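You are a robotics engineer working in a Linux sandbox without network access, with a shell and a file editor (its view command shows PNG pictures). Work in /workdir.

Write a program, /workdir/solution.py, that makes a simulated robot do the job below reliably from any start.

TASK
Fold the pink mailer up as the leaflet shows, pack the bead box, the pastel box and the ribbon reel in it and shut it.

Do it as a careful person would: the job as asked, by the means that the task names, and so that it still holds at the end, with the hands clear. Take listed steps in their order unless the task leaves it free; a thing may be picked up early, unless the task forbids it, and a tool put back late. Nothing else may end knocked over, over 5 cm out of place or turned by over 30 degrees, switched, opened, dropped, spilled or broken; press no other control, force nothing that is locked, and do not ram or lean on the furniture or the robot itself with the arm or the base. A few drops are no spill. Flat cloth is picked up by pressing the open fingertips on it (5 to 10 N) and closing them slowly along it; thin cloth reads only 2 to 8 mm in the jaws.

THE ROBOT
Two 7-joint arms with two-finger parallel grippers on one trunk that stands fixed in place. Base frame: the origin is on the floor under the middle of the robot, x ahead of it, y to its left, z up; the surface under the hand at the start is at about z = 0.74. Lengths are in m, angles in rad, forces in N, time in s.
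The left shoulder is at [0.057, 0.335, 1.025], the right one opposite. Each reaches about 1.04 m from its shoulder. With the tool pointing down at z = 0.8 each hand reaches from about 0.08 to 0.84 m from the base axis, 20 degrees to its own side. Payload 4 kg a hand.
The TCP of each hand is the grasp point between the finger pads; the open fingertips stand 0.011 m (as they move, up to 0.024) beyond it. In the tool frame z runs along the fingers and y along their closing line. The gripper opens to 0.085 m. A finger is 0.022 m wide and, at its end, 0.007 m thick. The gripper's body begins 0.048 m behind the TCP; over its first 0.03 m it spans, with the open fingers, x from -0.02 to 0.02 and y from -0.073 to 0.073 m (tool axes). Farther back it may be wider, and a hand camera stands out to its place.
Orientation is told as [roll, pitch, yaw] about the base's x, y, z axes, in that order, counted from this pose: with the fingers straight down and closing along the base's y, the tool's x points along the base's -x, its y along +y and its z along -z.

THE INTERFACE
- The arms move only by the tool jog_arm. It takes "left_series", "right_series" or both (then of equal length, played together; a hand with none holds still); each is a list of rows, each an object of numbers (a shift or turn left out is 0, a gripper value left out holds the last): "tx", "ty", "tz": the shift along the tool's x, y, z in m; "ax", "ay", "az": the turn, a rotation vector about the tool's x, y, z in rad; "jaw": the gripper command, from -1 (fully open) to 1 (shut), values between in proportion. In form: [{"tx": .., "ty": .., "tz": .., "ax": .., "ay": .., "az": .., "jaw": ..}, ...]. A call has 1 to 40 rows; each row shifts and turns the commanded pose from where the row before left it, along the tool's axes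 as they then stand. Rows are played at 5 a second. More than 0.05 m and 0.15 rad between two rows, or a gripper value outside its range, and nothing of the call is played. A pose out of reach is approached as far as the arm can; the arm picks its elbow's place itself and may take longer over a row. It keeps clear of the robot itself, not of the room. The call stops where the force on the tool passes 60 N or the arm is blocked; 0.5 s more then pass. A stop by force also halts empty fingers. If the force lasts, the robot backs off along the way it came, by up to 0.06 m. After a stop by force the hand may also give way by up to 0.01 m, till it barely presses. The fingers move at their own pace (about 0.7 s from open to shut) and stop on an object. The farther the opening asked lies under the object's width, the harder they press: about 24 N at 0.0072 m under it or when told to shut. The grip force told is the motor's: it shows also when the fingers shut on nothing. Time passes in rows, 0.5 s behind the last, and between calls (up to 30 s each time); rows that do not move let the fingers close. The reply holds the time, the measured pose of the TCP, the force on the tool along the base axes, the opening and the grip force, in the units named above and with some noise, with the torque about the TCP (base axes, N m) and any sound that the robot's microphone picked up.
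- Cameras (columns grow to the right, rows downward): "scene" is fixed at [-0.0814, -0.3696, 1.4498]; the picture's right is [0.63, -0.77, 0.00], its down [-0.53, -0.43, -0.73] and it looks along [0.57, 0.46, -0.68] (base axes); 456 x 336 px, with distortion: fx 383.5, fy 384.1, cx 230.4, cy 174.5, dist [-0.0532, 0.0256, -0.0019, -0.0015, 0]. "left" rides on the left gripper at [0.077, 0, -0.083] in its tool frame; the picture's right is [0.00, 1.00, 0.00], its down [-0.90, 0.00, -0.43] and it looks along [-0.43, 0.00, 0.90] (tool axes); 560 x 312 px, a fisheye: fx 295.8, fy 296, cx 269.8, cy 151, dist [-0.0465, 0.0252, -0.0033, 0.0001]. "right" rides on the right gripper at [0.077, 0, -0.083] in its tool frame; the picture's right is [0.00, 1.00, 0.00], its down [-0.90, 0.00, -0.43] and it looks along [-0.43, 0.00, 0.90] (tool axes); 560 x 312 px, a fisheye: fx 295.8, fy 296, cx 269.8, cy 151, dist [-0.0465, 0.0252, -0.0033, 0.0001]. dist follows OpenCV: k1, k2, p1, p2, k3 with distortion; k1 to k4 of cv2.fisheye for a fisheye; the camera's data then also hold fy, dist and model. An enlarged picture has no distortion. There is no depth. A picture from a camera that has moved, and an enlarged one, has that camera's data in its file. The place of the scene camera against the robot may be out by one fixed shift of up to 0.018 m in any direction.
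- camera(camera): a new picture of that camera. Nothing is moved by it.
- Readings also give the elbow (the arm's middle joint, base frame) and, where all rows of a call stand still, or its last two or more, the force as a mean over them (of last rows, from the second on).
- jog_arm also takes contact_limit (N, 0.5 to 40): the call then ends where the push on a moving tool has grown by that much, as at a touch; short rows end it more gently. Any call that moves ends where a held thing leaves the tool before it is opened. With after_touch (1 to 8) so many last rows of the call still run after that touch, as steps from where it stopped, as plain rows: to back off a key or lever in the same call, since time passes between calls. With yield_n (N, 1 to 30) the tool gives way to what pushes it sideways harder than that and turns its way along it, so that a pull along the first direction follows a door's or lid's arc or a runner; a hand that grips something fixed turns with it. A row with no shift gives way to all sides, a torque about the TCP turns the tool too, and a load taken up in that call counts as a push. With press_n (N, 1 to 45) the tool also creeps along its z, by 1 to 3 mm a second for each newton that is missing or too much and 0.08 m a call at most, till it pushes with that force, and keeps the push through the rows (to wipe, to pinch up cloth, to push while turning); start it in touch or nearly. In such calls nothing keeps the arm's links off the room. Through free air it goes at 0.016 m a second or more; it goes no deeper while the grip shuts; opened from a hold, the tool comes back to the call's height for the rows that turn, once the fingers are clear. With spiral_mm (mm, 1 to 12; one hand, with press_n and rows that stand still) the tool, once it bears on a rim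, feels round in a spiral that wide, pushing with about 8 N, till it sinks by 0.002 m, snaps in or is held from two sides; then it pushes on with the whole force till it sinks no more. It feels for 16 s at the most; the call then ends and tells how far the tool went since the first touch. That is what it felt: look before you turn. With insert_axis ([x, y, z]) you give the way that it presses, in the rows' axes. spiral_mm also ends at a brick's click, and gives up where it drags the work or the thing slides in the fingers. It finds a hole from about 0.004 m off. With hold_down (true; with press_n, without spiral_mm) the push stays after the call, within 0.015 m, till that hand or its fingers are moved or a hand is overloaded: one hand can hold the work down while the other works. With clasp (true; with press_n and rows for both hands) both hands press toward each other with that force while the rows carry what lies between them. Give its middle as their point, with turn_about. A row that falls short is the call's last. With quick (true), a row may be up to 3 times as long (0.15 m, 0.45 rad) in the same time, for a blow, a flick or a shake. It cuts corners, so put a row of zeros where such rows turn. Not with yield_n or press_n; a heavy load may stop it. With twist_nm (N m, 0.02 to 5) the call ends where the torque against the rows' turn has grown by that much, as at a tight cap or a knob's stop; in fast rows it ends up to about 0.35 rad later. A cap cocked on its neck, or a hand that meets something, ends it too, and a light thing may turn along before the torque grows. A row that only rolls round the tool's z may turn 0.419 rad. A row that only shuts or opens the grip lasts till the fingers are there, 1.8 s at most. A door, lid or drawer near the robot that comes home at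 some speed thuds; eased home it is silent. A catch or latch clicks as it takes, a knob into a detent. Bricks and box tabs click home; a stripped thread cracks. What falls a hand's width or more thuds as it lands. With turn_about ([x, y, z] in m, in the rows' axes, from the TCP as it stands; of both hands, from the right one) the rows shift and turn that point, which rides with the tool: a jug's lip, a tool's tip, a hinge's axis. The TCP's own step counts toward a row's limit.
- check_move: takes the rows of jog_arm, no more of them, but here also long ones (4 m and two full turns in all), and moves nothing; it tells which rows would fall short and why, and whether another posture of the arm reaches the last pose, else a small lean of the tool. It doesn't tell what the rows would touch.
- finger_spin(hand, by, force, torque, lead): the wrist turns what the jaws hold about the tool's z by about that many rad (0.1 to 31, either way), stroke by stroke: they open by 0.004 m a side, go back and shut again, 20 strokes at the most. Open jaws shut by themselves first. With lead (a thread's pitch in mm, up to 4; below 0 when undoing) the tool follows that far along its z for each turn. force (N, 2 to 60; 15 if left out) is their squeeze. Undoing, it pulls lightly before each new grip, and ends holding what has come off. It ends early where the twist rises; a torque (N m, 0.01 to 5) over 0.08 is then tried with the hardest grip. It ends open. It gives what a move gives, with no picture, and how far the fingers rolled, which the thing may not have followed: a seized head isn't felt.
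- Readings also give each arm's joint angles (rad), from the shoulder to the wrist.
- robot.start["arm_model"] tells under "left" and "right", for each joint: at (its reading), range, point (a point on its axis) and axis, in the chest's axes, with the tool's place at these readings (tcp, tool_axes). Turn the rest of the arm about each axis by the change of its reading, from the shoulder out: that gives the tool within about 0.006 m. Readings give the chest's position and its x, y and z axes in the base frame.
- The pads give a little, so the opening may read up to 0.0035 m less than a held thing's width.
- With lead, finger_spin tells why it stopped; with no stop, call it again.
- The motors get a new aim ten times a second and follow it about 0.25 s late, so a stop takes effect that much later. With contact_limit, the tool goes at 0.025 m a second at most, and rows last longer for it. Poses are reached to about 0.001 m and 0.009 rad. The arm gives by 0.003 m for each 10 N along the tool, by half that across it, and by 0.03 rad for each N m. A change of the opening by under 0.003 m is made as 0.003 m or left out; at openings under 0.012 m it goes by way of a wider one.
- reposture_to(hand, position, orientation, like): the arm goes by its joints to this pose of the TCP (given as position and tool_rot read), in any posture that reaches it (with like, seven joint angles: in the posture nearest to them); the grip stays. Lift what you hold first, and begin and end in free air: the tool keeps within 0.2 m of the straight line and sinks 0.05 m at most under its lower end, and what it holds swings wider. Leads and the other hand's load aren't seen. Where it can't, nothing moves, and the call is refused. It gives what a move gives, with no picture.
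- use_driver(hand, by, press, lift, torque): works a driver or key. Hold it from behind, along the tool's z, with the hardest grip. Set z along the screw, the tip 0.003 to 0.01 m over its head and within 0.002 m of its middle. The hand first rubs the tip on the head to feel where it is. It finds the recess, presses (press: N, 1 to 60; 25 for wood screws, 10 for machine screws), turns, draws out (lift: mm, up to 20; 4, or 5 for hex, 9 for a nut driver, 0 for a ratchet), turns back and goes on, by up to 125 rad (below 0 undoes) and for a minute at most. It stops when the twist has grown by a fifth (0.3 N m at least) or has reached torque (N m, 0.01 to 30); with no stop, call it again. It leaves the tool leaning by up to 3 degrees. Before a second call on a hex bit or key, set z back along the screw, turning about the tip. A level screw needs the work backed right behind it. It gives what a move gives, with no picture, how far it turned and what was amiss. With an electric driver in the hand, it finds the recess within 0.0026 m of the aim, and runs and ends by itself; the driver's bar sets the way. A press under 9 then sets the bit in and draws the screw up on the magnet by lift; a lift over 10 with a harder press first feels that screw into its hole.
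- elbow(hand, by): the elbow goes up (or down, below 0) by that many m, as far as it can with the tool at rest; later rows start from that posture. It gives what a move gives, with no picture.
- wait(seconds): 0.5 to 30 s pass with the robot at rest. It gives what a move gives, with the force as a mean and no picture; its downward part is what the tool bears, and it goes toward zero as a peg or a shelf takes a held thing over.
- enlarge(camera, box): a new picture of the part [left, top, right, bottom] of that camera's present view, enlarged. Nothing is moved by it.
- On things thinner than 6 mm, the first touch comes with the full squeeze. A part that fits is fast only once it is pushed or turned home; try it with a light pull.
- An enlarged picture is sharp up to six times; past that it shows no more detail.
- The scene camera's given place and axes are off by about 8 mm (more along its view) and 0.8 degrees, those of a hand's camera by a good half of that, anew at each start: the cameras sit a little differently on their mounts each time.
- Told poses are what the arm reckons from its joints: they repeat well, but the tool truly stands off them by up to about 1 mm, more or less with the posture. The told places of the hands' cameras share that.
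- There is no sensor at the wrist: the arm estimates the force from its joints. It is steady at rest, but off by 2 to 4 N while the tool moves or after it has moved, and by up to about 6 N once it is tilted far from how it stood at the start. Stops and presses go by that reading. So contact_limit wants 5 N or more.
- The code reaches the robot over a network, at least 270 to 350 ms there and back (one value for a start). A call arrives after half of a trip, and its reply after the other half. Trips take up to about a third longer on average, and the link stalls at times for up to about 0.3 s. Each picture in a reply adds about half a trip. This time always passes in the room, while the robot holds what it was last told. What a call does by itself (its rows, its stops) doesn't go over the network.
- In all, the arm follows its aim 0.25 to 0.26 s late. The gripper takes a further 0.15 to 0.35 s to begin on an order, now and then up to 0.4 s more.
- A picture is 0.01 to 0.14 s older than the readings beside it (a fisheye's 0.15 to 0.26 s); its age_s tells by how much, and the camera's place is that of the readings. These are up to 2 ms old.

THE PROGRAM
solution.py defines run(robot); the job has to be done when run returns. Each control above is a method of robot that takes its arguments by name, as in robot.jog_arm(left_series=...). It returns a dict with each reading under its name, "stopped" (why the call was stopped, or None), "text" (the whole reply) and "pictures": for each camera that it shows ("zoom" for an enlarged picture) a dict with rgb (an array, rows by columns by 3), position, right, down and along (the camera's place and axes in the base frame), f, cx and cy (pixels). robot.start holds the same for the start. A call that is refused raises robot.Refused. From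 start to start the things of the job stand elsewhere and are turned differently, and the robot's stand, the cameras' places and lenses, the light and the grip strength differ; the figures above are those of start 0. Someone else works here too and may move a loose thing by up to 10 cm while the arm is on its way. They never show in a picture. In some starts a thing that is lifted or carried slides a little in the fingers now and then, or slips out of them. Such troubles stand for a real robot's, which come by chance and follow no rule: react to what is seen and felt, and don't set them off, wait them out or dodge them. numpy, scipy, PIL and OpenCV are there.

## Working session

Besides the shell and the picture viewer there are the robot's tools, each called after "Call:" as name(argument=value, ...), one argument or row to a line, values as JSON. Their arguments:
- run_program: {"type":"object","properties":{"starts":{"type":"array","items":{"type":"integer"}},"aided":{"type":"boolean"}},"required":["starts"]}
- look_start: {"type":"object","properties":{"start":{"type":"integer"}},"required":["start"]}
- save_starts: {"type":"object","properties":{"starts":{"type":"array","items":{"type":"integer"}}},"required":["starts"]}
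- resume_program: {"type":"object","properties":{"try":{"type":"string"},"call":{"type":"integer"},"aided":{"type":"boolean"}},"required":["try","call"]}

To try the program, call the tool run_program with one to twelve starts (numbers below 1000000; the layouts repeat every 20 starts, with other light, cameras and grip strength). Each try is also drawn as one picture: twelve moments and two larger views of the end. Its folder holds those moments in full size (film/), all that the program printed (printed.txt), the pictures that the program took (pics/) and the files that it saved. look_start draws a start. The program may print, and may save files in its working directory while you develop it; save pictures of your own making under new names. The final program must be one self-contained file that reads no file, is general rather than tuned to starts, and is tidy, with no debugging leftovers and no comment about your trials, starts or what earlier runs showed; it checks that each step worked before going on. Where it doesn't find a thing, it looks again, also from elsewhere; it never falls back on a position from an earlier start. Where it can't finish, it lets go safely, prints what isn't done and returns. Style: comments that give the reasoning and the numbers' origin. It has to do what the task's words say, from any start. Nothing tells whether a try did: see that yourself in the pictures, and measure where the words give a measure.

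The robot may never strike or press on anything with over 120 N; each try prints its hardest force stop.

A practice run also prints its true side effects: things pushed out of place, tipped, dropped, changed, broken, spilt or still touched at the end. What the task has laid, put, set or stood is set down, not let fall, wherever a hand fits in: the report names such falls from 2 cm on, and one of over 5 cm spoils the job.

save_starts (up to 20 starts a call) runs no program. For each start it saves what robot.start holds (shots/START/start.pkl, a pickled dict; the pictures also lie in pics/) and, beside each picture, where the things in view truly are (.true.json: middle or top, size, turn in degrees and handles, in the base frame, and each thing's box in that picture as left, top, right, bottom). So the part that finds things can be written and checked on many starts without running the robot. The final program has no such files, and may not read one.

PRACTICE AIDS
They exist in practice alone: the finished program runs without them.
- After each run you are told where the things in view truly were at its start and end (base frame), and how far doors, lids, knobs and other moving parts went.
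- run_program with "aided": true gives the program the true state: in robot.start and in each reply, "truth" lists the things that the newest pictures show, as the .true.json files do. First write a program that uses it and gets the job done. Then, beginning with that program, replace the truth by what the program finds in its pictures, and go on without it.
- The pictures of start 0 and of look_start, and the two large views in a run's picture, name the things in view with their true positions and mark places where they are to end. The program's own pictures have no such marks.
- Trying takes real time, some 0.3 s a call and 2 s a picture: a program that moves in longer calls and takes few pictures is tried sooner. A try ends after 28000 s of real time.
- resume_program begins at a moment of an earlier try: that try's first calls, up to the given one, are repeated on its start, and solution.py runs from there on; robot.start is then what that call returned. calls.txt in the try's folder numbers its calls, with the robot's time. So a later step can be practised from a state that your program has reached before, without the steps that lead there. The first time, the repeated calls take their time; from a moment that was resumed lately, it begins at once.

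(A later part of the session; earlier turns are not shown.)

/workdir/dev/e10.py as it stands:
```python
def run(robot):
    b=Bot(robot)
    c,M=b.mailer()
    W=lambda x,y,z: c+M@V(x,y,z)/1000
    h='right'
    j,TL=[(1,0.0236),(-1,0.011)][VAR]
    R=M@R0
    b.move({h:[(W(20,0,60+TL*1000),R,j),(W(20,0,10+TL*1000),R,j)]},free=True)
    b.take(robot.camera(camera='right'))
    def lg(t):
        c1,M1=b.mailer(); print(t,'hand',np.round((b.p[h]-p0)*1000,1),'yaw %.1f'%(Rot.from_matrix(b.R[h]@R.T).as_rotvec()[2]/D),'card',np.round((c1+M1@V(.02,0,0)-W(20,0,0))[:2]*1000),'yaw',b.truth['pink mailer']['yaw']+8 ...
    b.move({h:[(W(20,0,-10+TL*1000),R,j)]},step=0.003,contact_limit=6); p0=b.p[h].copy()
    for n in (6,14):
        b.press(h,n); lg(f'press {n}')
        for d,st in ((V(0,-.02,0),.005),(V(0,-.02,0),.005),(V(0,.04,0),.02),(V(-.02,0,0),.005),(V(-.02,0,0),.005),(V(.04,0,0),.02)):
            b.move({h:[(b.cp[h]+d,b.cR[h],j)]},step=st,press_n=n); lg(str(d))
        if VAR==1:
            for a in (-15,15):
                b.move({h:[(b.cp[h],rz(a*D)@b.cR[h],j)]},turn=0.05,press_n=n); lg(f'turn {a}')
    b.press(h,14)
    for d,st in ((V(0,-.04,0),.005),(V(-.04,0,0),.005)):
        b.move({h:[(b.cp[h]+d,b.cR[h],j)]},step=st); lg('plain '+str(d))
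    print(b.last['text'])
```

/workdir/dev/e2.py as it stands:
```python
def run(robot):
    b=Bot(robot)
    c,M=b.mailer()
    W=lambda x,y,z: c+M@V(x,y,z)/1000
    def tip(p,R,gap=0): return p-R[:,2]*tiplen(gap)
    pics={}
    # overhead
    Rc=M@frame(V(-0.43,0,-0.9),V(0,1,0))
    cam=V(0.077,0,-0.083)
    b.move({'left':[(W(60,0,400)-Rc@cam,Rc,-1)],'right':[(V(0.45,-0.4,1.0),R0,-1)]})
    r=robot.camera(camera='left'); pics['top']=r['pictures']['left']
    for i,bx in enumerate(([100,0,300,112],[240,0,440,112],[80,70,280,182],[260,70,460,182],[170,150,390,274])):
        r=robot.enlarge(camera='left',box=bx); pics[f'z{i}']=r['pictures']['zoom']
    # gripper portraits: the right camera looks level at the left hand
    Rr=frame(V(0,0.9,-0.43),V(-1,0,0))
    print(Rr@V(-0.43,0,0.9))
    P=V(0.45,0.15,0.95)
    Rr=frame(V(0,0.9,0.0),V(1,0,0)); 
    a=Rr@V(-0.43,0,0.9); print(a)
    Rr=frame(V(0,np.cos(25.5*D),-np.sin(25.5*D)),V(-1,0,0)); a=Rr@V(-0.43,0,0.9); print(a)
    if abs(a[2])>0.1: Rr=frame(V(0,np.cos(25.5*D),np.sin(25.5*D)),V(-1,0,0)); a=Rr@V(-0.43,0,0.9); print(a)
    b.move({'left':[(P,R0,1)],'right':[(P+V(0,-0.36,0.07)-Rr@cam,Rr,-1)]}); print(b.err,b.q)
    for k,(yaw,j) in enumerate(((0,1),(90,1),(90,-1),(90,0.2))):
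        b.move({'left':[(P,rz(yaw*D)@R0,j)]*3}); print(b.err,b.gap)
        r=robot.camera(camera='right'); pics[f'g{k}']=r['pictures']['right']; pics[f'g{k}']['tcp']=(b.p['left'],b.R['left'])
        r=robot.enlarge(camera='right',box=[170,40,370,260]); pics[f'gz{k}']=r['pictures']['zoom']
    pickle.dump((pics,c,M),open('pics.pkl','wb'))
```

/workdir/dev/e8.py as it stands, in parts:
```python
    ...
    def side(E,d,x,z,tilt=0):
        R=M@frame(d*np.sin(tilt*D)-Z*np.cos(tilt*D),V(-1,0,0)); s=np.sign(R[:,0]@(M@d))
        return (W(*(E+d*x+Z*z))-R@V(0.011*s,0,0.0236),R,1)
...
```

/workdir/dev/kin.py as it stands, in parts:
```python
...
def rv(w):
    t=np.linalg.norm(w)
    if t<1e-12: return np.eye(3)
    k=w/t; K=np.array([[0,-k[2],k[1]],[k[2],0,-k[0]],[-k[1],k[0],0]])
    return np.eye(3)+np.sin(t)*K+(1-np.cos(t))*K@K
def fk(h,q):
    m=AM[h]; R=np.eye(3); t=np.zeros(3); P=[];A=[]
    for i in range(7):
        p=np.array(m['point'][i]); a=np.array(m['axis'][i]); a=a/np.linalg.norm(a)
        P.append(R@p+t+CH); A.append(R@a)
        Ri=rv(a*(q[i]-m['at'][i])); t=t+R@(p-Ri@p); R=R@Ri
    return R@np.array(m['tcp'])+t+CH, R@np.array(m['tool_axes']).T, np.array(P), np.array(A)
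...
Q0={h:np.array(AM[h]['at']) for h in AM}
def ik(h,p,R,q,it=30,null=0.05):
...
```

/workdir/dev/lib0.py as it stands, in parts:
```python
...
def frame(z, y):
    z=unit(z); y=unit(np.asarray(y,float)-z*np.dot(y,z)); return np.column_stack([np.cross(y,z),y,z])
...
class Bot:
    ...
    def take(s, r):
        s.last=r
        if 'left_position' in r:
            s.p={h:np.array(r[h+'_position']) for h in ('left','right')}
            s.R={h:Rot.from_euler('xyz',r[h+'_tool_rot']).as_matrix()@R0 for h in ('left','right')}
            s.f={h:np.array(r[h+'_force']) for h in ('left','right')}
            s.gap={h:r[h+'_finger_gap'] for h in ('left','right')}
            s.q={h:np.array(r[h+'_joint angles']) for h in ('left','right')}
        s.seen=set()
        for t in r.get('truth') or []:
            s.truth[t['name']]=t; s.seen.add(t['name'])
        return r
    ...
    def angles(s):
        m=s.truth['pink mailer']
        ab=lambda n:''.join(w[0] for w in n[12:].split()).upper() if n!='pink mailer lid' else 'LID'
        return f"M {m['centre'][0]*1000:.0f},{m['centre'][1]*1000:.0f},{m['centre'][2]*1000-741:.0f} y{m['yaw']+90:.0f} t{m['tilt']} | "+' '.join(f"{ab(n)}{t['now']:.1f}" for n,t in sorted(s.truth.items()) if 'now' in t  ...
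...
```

```bash
cd /workdir
mkdir -p src; cat > src/a_base.py <<'E'
import numpy as np
import cv2
from scipy import ndimage, optimize
from scipy.spatial.transform import Rotation

# All lengths in this file are mm and all angles degrees; metres and radians appear only in Arms.
HANDS = ("left", "right")
SIDE = {"left": 1, "right": -1}
OTHER = {"left": "right", "right": "left"}
FINGERS_DOWN = np.diag([-1.0, 1.0, -1.0])


class Trouble(Exception):
    """A step has failed and could not be put right."""


def vec(*parts):
    return np.array(parts, float)


def sin(a):
    return np.sin(np.radians(a))


def cos(a):
    return np.cos(np.radians(a))


def wrap(a):
    return (a + 180) % 360 - 180


def turned(axis, angle):
    return Rotation.from_rotvec(np.asarray(axis, float) * angle, degrees=True).as_matrix()


def yawed(angle):
    return turned((0, 0, 1), angle)


# ---------------------------------------------------------------------------------------------
# Hand poses
#
# A pose is [x, y, z, yaw, lean_x, lean_y, gap]: the point midway between the fingertips' ends,
# the turn about the fingers, how far the wrist is tipped toward +x and +y, and the opening.
# Yaw is not wrapped, so that going from pose to pose winds the wrist the way it can go.
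# At yaw 0 the jaws close along y and the camera is on the robot's side.
# ---------------------------------------------------------------------------------------------

def pose(x, y, z, yaw=0, lean=(0, 0), gap=0):
    return vec(x, y, z, yaw, lean[0], lean[1], gap)


def axes(p):
    return turned((-p[5], p[4], 0), 1) @ yawed(p[3]) @ FINGERS_DOWN


def attitude(tool_axes, near_yaw):
    """Yaw and lean of given tool axes."""
    up = -tool_axes[:, 2]
    lean = up[:2] / max(np.hypot(*up[:2]), 1e-9) * np.degrees(np.arctan2(np.hypot(*up[:2]), up[2]))
    flat = turned((-lean[1], lean[0], 0), -1) @ tool_axes @ FINGERS_DOWN
    return vec(near_yaw + wrap(np.degrees(np.arctan2(flat[1, 0], flat[0, 0])) - near_yaw), *lean)


def tip_length(gap):
    """The fingers swing on 57 mm links: their ends lie 23.6 mm beyond the TCP when shut, 11 open."""
    return np.sqrt(57.15 ** 2 - (max(gap, 0) / 2 - 6.3) ** 2) - 33.2


def shifted(p, x=0, y=0, z=0, gap=None):
    q = p + vec(x, y, z, 0, 0, 0, 0)
    if gap is not None:
        q[6] = gap
    return q


def withdrawn(p, by, gap=None):
    """The pose drawn back along the fingers."""
    return shifted(p, *(-by * axes(p)[:, 2]), gap=gap)


def swung(p, about, axis, angle):
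    """The pose turned about a line."""
    turn = turned(axis, angle)
    return vec(*(about + turn @ (p[:3] - about)), *attitude(turn @ axes(p), p[3]), p[6])


def mirrored(p, side):
    """Steps are written for the left side (side 1) and mirrored for the right (-1)."""
    return p * vec(1, side, 1, side, 1, side, 1)


def with_point(local, at, yaw=0, lean=(0, 0), gap=0):
    """The pose that puts a point of the fingers (tool axes, from between their ends) at a place."""
    p = pose(*at, yaw, lean, gap)
    return shifted(p, *(-axes(p) @ np.asarray(local, float)))


# The shut fingers' end is 22 x 14 mm; 5.5 mm behind it their backs make it 25 mm thick.
TIP_CORNERS = np.array([(x, s * y, z) for x in (-11, 11) for s in (-1, 1) for y, z in ((7, 0), (12.5, -5.5))])


def touching(point, normal, yaw=0, lean=(0, 0)):
    """The pose in which the shut fingertips just touch a face (normal pointing out) over a point."""
    p = pose(*point, yaw, lean)
    return shifted(p, *(normal * np.max(-TIP_CORNERS @ axes(p).T @ normal)))


def ramp(t, knots, values):
    """Piecewise linear blend of values (numbers or tuples) given at the knots."""
    values = np.asarray(values, float)
    if values.ndim == 1:
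        return float(np.interp(t, knots, values))
    return np.array([np.interp(t, knots, column) for column in values.T])


class Arms:
    """Plays poses (base frame) on the robot and keeps its latest readings."""

    def __init__(self, robot):
        self.robot = robot
        self.at = {h: pose(0, 0, 0) for h in HANDS}
        self.force = {}
        self.read(robot.start)
        self.aim = {h: self.at[h].copy() for h in HANDS}

    def read(self, reply):
        self.reply = reply
        for h in HANDS:
            if h + "_position" in reply:
                tool = Rotation.from_euler("xyz", reply[h + "_tool_rot"]).as_matrix() @ FINGERS_DOWN
                gap = 1000 * reply[h + "_finger_gap"]
                tips = 1000 * np.array(reply[h + "_position"]) + tool[:, 2] * tip_length(gap)
                near = self.aim[h][3] if hasattr(self, "aim") else 0
                self.at[h] = vec(*tips, *attitude(tool, near), gap)
                self.force[h] = np.array(reply[h + "_force"])
        return reply

    @staticmethod
    def tcp(p):
        tool = axes(p)
        return p[:3] - tool[:, 2] * tip_length(p[6]), tool

    def row(self, a, b):
        (p, tool), (q, then) = self.tcp(a), self.tcp(b)
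        values = [*(tool.T @ (q - p) / 1000), *Rotation.from_matrix(tool.T @ then).as_rotvec(),
                  np.clip(1 - b[6] / 42.5, -1, 1)]
        return {k: float(v) for k, v in zip(("tx", "ty", "tz", "ax", "ay", "az", "jaw"), values)}

    def pieces(self, a, b, step, turn):
        """Rows needed from a to b. A pure roll may go faster (0.419 rad a row)."""
        d = b - a
        if np.abs(d[[0, 1, 2, 4, 5, 6]]).max() < 1e-6:
            return max(1, int(np.ceil(abs(d[3]) / (2.7 * turn))))
        for n in range(1, 400):
            rows = [self.row(a + d * t, a + d * (t + 1 / n)) for t in (0, 0.5 - 0.5 / n, 1 - 1 / n)]
            if abs(d[3]) / n < 20 and all(np.linalg.norm([r["tx"], r["ty"], r["tz"]]) * 1000 <= step and
                   np.degrees(np.linalg.norm([r["ax"], r["ay"], r["az"]])) <= turn for r in rows):
                return n
        return n

    def play(self, ways, step=45, turn=8, **options):
        """Moves hands through lists of poses, in step with each other. Returns why it stopped, if so."""
        length = max(len(w) for w in ways.values())
        ways = {h: [self.aim[h]] + list(w) + [w[-1]] * (length - len(w)) for h, w in ways.items()}
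        paths = {h: [w[0]] for h, w in ways.items()}
        for i in range(length):
            n = max(self.pieces(w[i], w[i + 1], step, turn) for w in ways.values())
            for h, w in ways.items():
                paths[h] += [w[i] + (w[i + 1] - w[i]) * (k + 1) / n for k in range(n)]
        rows = {h: [self.row(a, b) for a, b in zip(p, p[1:])] for h, p in paths.items()}
        for first in range(0, len(next(iter(rows.values()))), 40):
            reply = self.robot.jog_arm(**{h + "_series": r[first:first + 40] for h, r in rows.items()}, **options)
            for h, path in paths.items():
                self.aim[h] = path[min(first + 40, len(path) - 1)].copy()
            self.read(reply)
            self.miss = {h: self.at[h][:3] - self.aim[h][:3] for h in paths}
            if reply["stopped"] or "press_n" in options:
                for h in paths:
                    self.settle(h, 1)
            if reply["stopped"]:
                return reply["stopped"]
        return None

    def settle(self, hand, share):
        """Takes the reached pose for the commanded one, which the robot resets at stops and limits."""
        self.aim[hand][:6] += share * (self.at[hand] - self.aim[hand])[:6]

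    def travel(self, ways, step=45):
        """A move that ends in free air, where the reached pose shows the true command."""
        for attempt in range(3):
            stopped = self.play(ways, step)
            off = {h: np.linalg.norm(self.at[h][:3] - w[-1][:3]) for h, w in ways.items()}
            for h in ways:
                self.settle(h, 1 if off[h] > 2 else 0.4)
            if stopped and "left the tool" not in stopped:
                raise Trouble("a move was stopped: " + stopped)
            ways = {h: w[-1:] for h, w in ways.items() if off[h] > 2.5}
            if not ways:
                return
        raise Trouble("a pose is out of reach")

    def feel(self, hand, target, limit=6):
        """Moves toward a pose until something is touched; tells whether that happened."""
        return bool(self.play({hand: [target]}, step=4, contact_limit=limit))

    def press(self, hand, newtons, drift=(0, 0)):
        """Presses straight down and keeps doing so while the other hand works."""
        p = self.aim[hand]
        down = [float(c) for c in axes(p).T @ vec(0, 0, -1)]
        self.play({hand: [shifted(p, drift[0] * k / 3, drift[1] * k / 3) for k in (1, 2, 3)]},
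                  press_n=newtons, hold_down=True, insert_axis=down)

    def wait(self, seconds):
        self.read(self.robot.wait(seconds=seconds))

    def picture(self, camera):
        return self.read(self.robot.camera(camera=camera))["pictures"][camera]


# ---------------------------------------------------------------------------------------------
# The mailer
#
# Its frame lies on the table under the middle of the floor panel, x toward the lid, y to the
# left. The outline was measured on overhead pictures of the flat blank. The card is 3 mm thick
# and hinges in its middle plane.
# ---------------------------------------------------------------------------------------------

CARD = 3.0
WALL_X, LID_X, TUCK_X, END_X = 58.8, 122.0, 236.1, 291.0
EAR_Y, WING_Y, OUTER_Y, TOP_Y, INNER_Y, FLAP_Y = 90.0, 82.0, 93.3, 156.3, 163.1, 222.5
RIM = 66.0


def panel_table():
    """name: (parent, a point of the hinge, its axis, outline in the flat blank)"""
    def both(half):
        return half + [(x, -y) for x, y in half[::-1]]

    def across(half, side):
        return [(x, y * side) for x, y in half + [(-x, y) for x, y in half[::-1]]]

    notch = [(-LID_X + 10 * cos(a), 10 * sin(a)) for a in (90, 60, 30, 0)]
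    corner = [(END_X - 22 + 22 * cos(a), 55 + 22 * sin(a)) for a in (90, 67.5, 45, 22.5, 0)]
    ear = [(120.5, 90), (118.5, 119), (104, 144), (66, 144), (62, 140), (61.5, 90)]
    wing = [(124, 82), (131, 103), (148, 121), (172, 135), (209, 135), (228, 82)]
    inner = [(56, INNER_Y), (53, FLAP_Y), (42, FLAP_Y), (41, 226), (21, 226), (20, FLAP_Y)]
    table = {
        "floor": (None, (0, 0), (0, 1, 0), both([(-WALL_X, OUTER_Y), (WALL_X, OUTER_Y)])),
        "front": ("floor", (-WALL_X, 0), (0, 1, 0), both([(-WALL_X, EAR_Y), (-LID_X, EAR_Y)] + notch)),
        "back": ("floor", (WALL_X, 0), (0, -1, 0), both([(WALL_X, EAR_Y), (LID_X, EAR_Y)])),
        "lid": ("back", (LID_X, 0), (0, -1, 0), both([(LID_X, WING_Y), (TUCK_X, WING_Y)])),
        "tuck": ("lid", (TUCK_X, 0), (0, -1, 0), both([(TUCK_X, 77)] + corner)),
    }
    for name, s in SIDE.items():
        axis = (s, 0, 0)
        table[name + " front ear"] = ("front", (0, s * EAR_Y), axis, [(-x, s * y) for x, y in ear])
        table[name + " back ear"] = ("back", (0, s * EAR_Y), axis, [(x, s * y) for x, y in ear])
        table[name + " wing"] = ("lid", (0, s * WING_Y), axis, [(x, s * y) for x, y in wing])
        table[name + " outer"] = ("floor", (0, s * OUTER_Y), axis, across([(60, OUTER_Y), (60, TOP_Y)], s))
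        table[name + " top"] = (name + " outer", (0, s * TOP_Y), axis, across([(58, TOP_Y), (58, INNER_Y)], s))
        table[name + " inner"] = (name + " top", (0, s * INNER_Y), axis, across(inner, s))
    return table


PANELS = panel_table()


def panel_places(folds):
    """Turn and shift of each panel, from the flat blank to the mailer folded by these angles."""
    places = {}
    for name, (parent, point, axis, _) in PANELS.items():
        turn, shift = places[parent] if parent else (np.eye(3), np.zeros(3))
        hinge, fold = vec(*point, CARD / 2), turned(axis, folds.get(name, 0))
        places[name] = (turn @ fold, turn @ (hinge - fold @ hinge) + shift)
    return places


def outer_face(name, x, y, folds):
    """Where a point of the blank's underside is once folded, and the way that face then looks."""
    turn, shift = panel_places(folds)[name]
    return turn @ vec(x, y, 0) + shift, -turn[:, 2]


class Mailer:
    """Where the mailer is taken to stand and how far it is folded."""

    def __init__(self, x, y, yaw, table):
        self.x, self.y, self.yaw, self.table = x, y, yaw, table
        self.folds = {}

    def point(self, points):
        return np.asarray(points, float) @ yawed(self.yaw).T + (self.x, self.y, self.table)

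    def base(self, p, side=1):
        """A pose in the mailer's frame as one in the base frame."""
        p = mirrored(p, side)
        return vec(*self.point(p[:3]), p[3] + self.yaw, *(yawed(self.yaw)[:2, :2] @ p[4:6]), p[6])

    def local(self, p, side=1):
        back = yawed(-self.yaw)
        return mirrored(vec(*(back @ (p[:3] - (self.x, self.y, self.table))), p[3] - self.yaw,
                            *(back[:2, :2] @ p[4:6]), p[6]), side)
E
cat > dev/chk.py <<'E'
# local geometry checker
import sys,numpy as np,cv2
sys.path.insert(0,'/workdir/dev'); sys.path.insert(0,'/workdir/src')
from a_base import *
import kin
from scipy.spatial import cKDTree
np.set_printoptions(precision=1,suppress=True,linewidth=170)
def boxpts(x0,x1,y0,y1,s0,s1,d=5):
    g=lambda a,b:np.linspace(a,b,max(2,int(abs(b-a)/d)+2))
    X,Y,S=np.meshgrid(g(x0,x1),g(y0,y1),g(s0,s1),indexing='ij')
    m=np.zeros(X.shape,bool); m[[0,-1]]=1; m[:,[0,-1]]=1; m[:,:,[0,-1]]=1
    return np.c_[X[m],Y[m],-S[m]]
_c={}
def hull(gap):
    gap=round(max(gap,0))
    if gap in _c: return _c[gap]
    g=gap/2; P=[]; back=23.6-tip_length(gap)
    for s in (1,-1):
        P+= [boxpts(-11,11,s*g,s*(g+7),0,5.5,3),boxpts(-11,11,s*g,s*(g+12.5),5.5,35,3)]
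        for t in np.arange(35,100-back,3.):
            w=np.interp(t,[35,45,88-back,105-back],[g+12.5,g+27,63+10*g/42.5,55+10*g/42.5]); x=np.interp(t,[40,41,60,61],[11,15,15,18])
            P.append(boxpts(-x,x,s*np.interp(t,[35,45,71-back],[g,g+2,8]),s*w,t,t+.1,5))
    tipn=sum(len(p) for p in P[:2])
    o=-back
    P+=[boxpts(-20,20,-40,40,71.6+o,125+o,7),boxpts(-56,0,-20,20,108+o,146+o,7),boxpts(0,97,-18,18,108+o,140+o,7),boxpts(0,78,-50,50,160+o,195+o,8)]
    a=np.arange(0,360,12.)
    for t in np.arange(112,380,10.): r=np.interp(t,[112,125,150,160],[30,37,37,45]); P.append(np.c_[r*cos(a),r*sin(a),np.full(len(a),-t-o)])
    _c[gap]=np.vstack(P); return _c[gap]
def cloud(p): return hull(p[6])@axes(p).T+p[:3]
def segd(P,poly):
    d=np.full(len(P),1e9); ins=np.zeros(len(P),bool)
    for a,b in zip(poly,np.roll(poly,-1,0)):
        e=b-a
        if e@e<1e-9: continue
        t=np.clip((P-a)@e/(e@e),0,1); d=np.minimum(d,np.linalg.norm(P-a-t[:,None]*e,axis=1))
        if a[1]!=b[1]: ins^=((a[1]>P[:,1])!=(b[1]>P[:,1]))&(P[:,0]<a[0]+(P[:,1]-a[1])*e[0]/e[1])
    return np.where(ins,0,d),ins,d
def clear(p,folds,skip_tip=0,thr=12):
    H=hull(p[6]); C=cloud(p)[-H[:,2]>=skip_tip]; S=-H[-H[:,2]>=skip_tip,2]; out={}
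    for n,(T,s) in panel_places(folds).items():
        L=(C-s)@T; m=np.abs(L[:,2]-1.5)<thr+2
        if not m.any(): continue
        d,ins,e=segd(L[m,:2],np.array(PANELS[n][3],float)); dz=np.abs(L[m,2]-1.5)-1.5
        D=np.where(ins,dz,np.hypot(d,np.maximum(dz,0))); i=D.argmin()
        if D[i]<thr: out[n]=(round(D[i]),round(S[m][i]))
    out['z']=round(C[S>30][:,2].min())
    return out
def hands(p,q): return round(cKDTree(cloud(p)).query(cloud(q))[0].min())
def render(items,folds,name,size=420,ctr=(20,0,80),sc=0.75):
    ims=[]
    for az,el in ((-90,89.9),(-90,0),(180,0),(-140,25)):
        f=-vec(cos(az)*cos(el),sin(az)*cos(el),sin(el)); r=np.cross(f,(0,0,1)); r/=np.linalg.norm(r); u=np.cross(r,f)
        pr=lambda P:np.c_[size/2+sc*(P-ctr)@r,size/2-sc*(P-ctr)@u].astype(np.int32)
        im=np.full((size,size,3),255,np.uint8)
        for p,col in zip(items,((200,120,0),(0,140,0),(0,0,0))):
            for x,y in pr(cloud(p)):
                if 0<=x<size and 0<=y<size: im[y,x]=col
        for n,(T,s) in panel_places(folds).items():
            cv2.polylines(im,[pr(np.c_[np.array(PANELS[n][3]),np.full(len(PANELS[n][3]),1.5)]@T.T+s)],True,(120,0,255),1,cv2.LINE_AA)
        ims.append(im)
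    im=np.hstack(ims)
    if name: cv2.imwrite(name,im)
    return im
class Fake:
    """kinematic stand-in: tracks rows with IK, reports reach and clearances"""
    class Refused(Exception): pass
    def __init__(s,floor=743.,verbose=True):
        s.q={h:kin.Q0[h].copy() for h in HANDS}; s.T={h:kin.fk(h,s.q[h])[:2] for h in HANDS}; s.gap={h:85. for h in HANDS}
        s.clock=0; s.n=0; s.stop_z=floor; s.verbose=verbose; s.start=s.rep(); s.tag=''
    def rep(s,stopped=None):
        r=dict(clock=s.clock,stopped=stopped,text='',pictures={})
        for h in HANDS:
            p,R=s.T[h]; r[h+'_position']=list(p); r[h+'_tool_rot']=list(Rotation.from_matrix(R@FINGERS_DOWN).as_euler('xyz')); r[h+'_force']=[0,0,0]; r[h+'_torque']=[0,0,0]
            r[h+'_finger_gap']=s.gap[h]/1000; r[h+'_joint angles']=list(s.q[h]); r[h+'_gripper_force']=0
        return r
    def P(s,h):
        p,R=s.T[h]; return vec(*(p*1000+R[:,2]*tip_length(s.gap[h])),*attitude(R,0),s.gap[h])
    def wait(s,seconds): s.clock+=seconds; return s.rep()
    def camera(s,camera): r=s.rep(); r['pictures']={camera:None}; return r
    def jog_arm(s,left_series=None,right_series=None,**kw):
        ser={h:x for h,x in (('left',left_series),('right',right_series)) if x}; n=len(next(iter(ser.values()))); assert n<=40
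        s.n+=1; worst={h:0 for h in ser}; hh=999; zz=999; tr=999; stopped=None; sh=999; j7=0
        for i in range(n):
            for h,x in ser.items():
                r=x[i]; t=vec(*[r.get(k,0) for k in('tx','ty','tz')]); w=vec(*[r.get(k,0) for k in('ax','ay','az')])
                assert np.linalg.norm(t)<=.05 and (np.linalg.norm(w)<=.15 or (np.linalg.norm(t)<1e-6 and abs(w[2])<=.419)),(r,s.tag)
                p,R=s.T[h]; s.T[h]=(p+R@t,R@kin.rv(w)); s.gap[h]=42.5*(1-r['jaw']) if 'jaw' in r else s.gap[h]
                s.q[h],e,er=kin.ik(h,*s.T[h],s.q[h],it=12,null=0.2); worst[h]=max(worst[h],e*1000,er*300)
                W=(s.T[h][0]-.3095*s.T[h][1][:,2])*1000; sh=min(sh,np.linalg.norm(W-(58,335*SIDE[h],1025))); j7=max(j7,abs(s.q[h][6]))
                C=cloud(s.P(h)); zz=min(zz,C[-hull(s.gap[h])[:,2]>30,2].min()-740); tr=min(tr,np.hypot(C[:,0],C[:,1]).min())
                if 'contact_limit' in kw and C[:,2].min()<s.stop_z and (R@t)[2]<-.001: stopped='touch as was asked'
            if i%2==0 or i==n-1: hh=min(hh,hands(s.P('left'),s.P('right')))
            s.clock+=.2
            if stopped: break
        s.clock+=.9
        flags=[f'IK {h} {worst[h]:.0f}' for h in ser if worst[h]>1]+[f'hands {hh}']*(hh<60)+[f'low {zz:.0f}']*(zz<25)+[f'trunk {tr:.0f}']*(tr<130)+[f'shoulder {sh:.0f}']*(sh<270)+[f'j7 {j7:.2f}']*(j7>2.9)
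        if flags and s.verbose: print(f'  call {s.n} {s.tag}:',', '.join(flags))
        return s.rep(stopped)
E
cat > dev/d1.py <<'E'
from chk import *
F=dict(front=90,back=87)
ims=[render([pose(30,50,22,0,(-25,10)),pose(-58.8,-30,40,-270,(0,-20),3)],F,None)]
cv2.imwrite('/workdir/dev/m1.png',np.vstack(ims))
print(clear(pose(30,50,22,0,(-25,10)),F))
E
cd dev; python3 d1.py
```

```text
{'z': 44}
```

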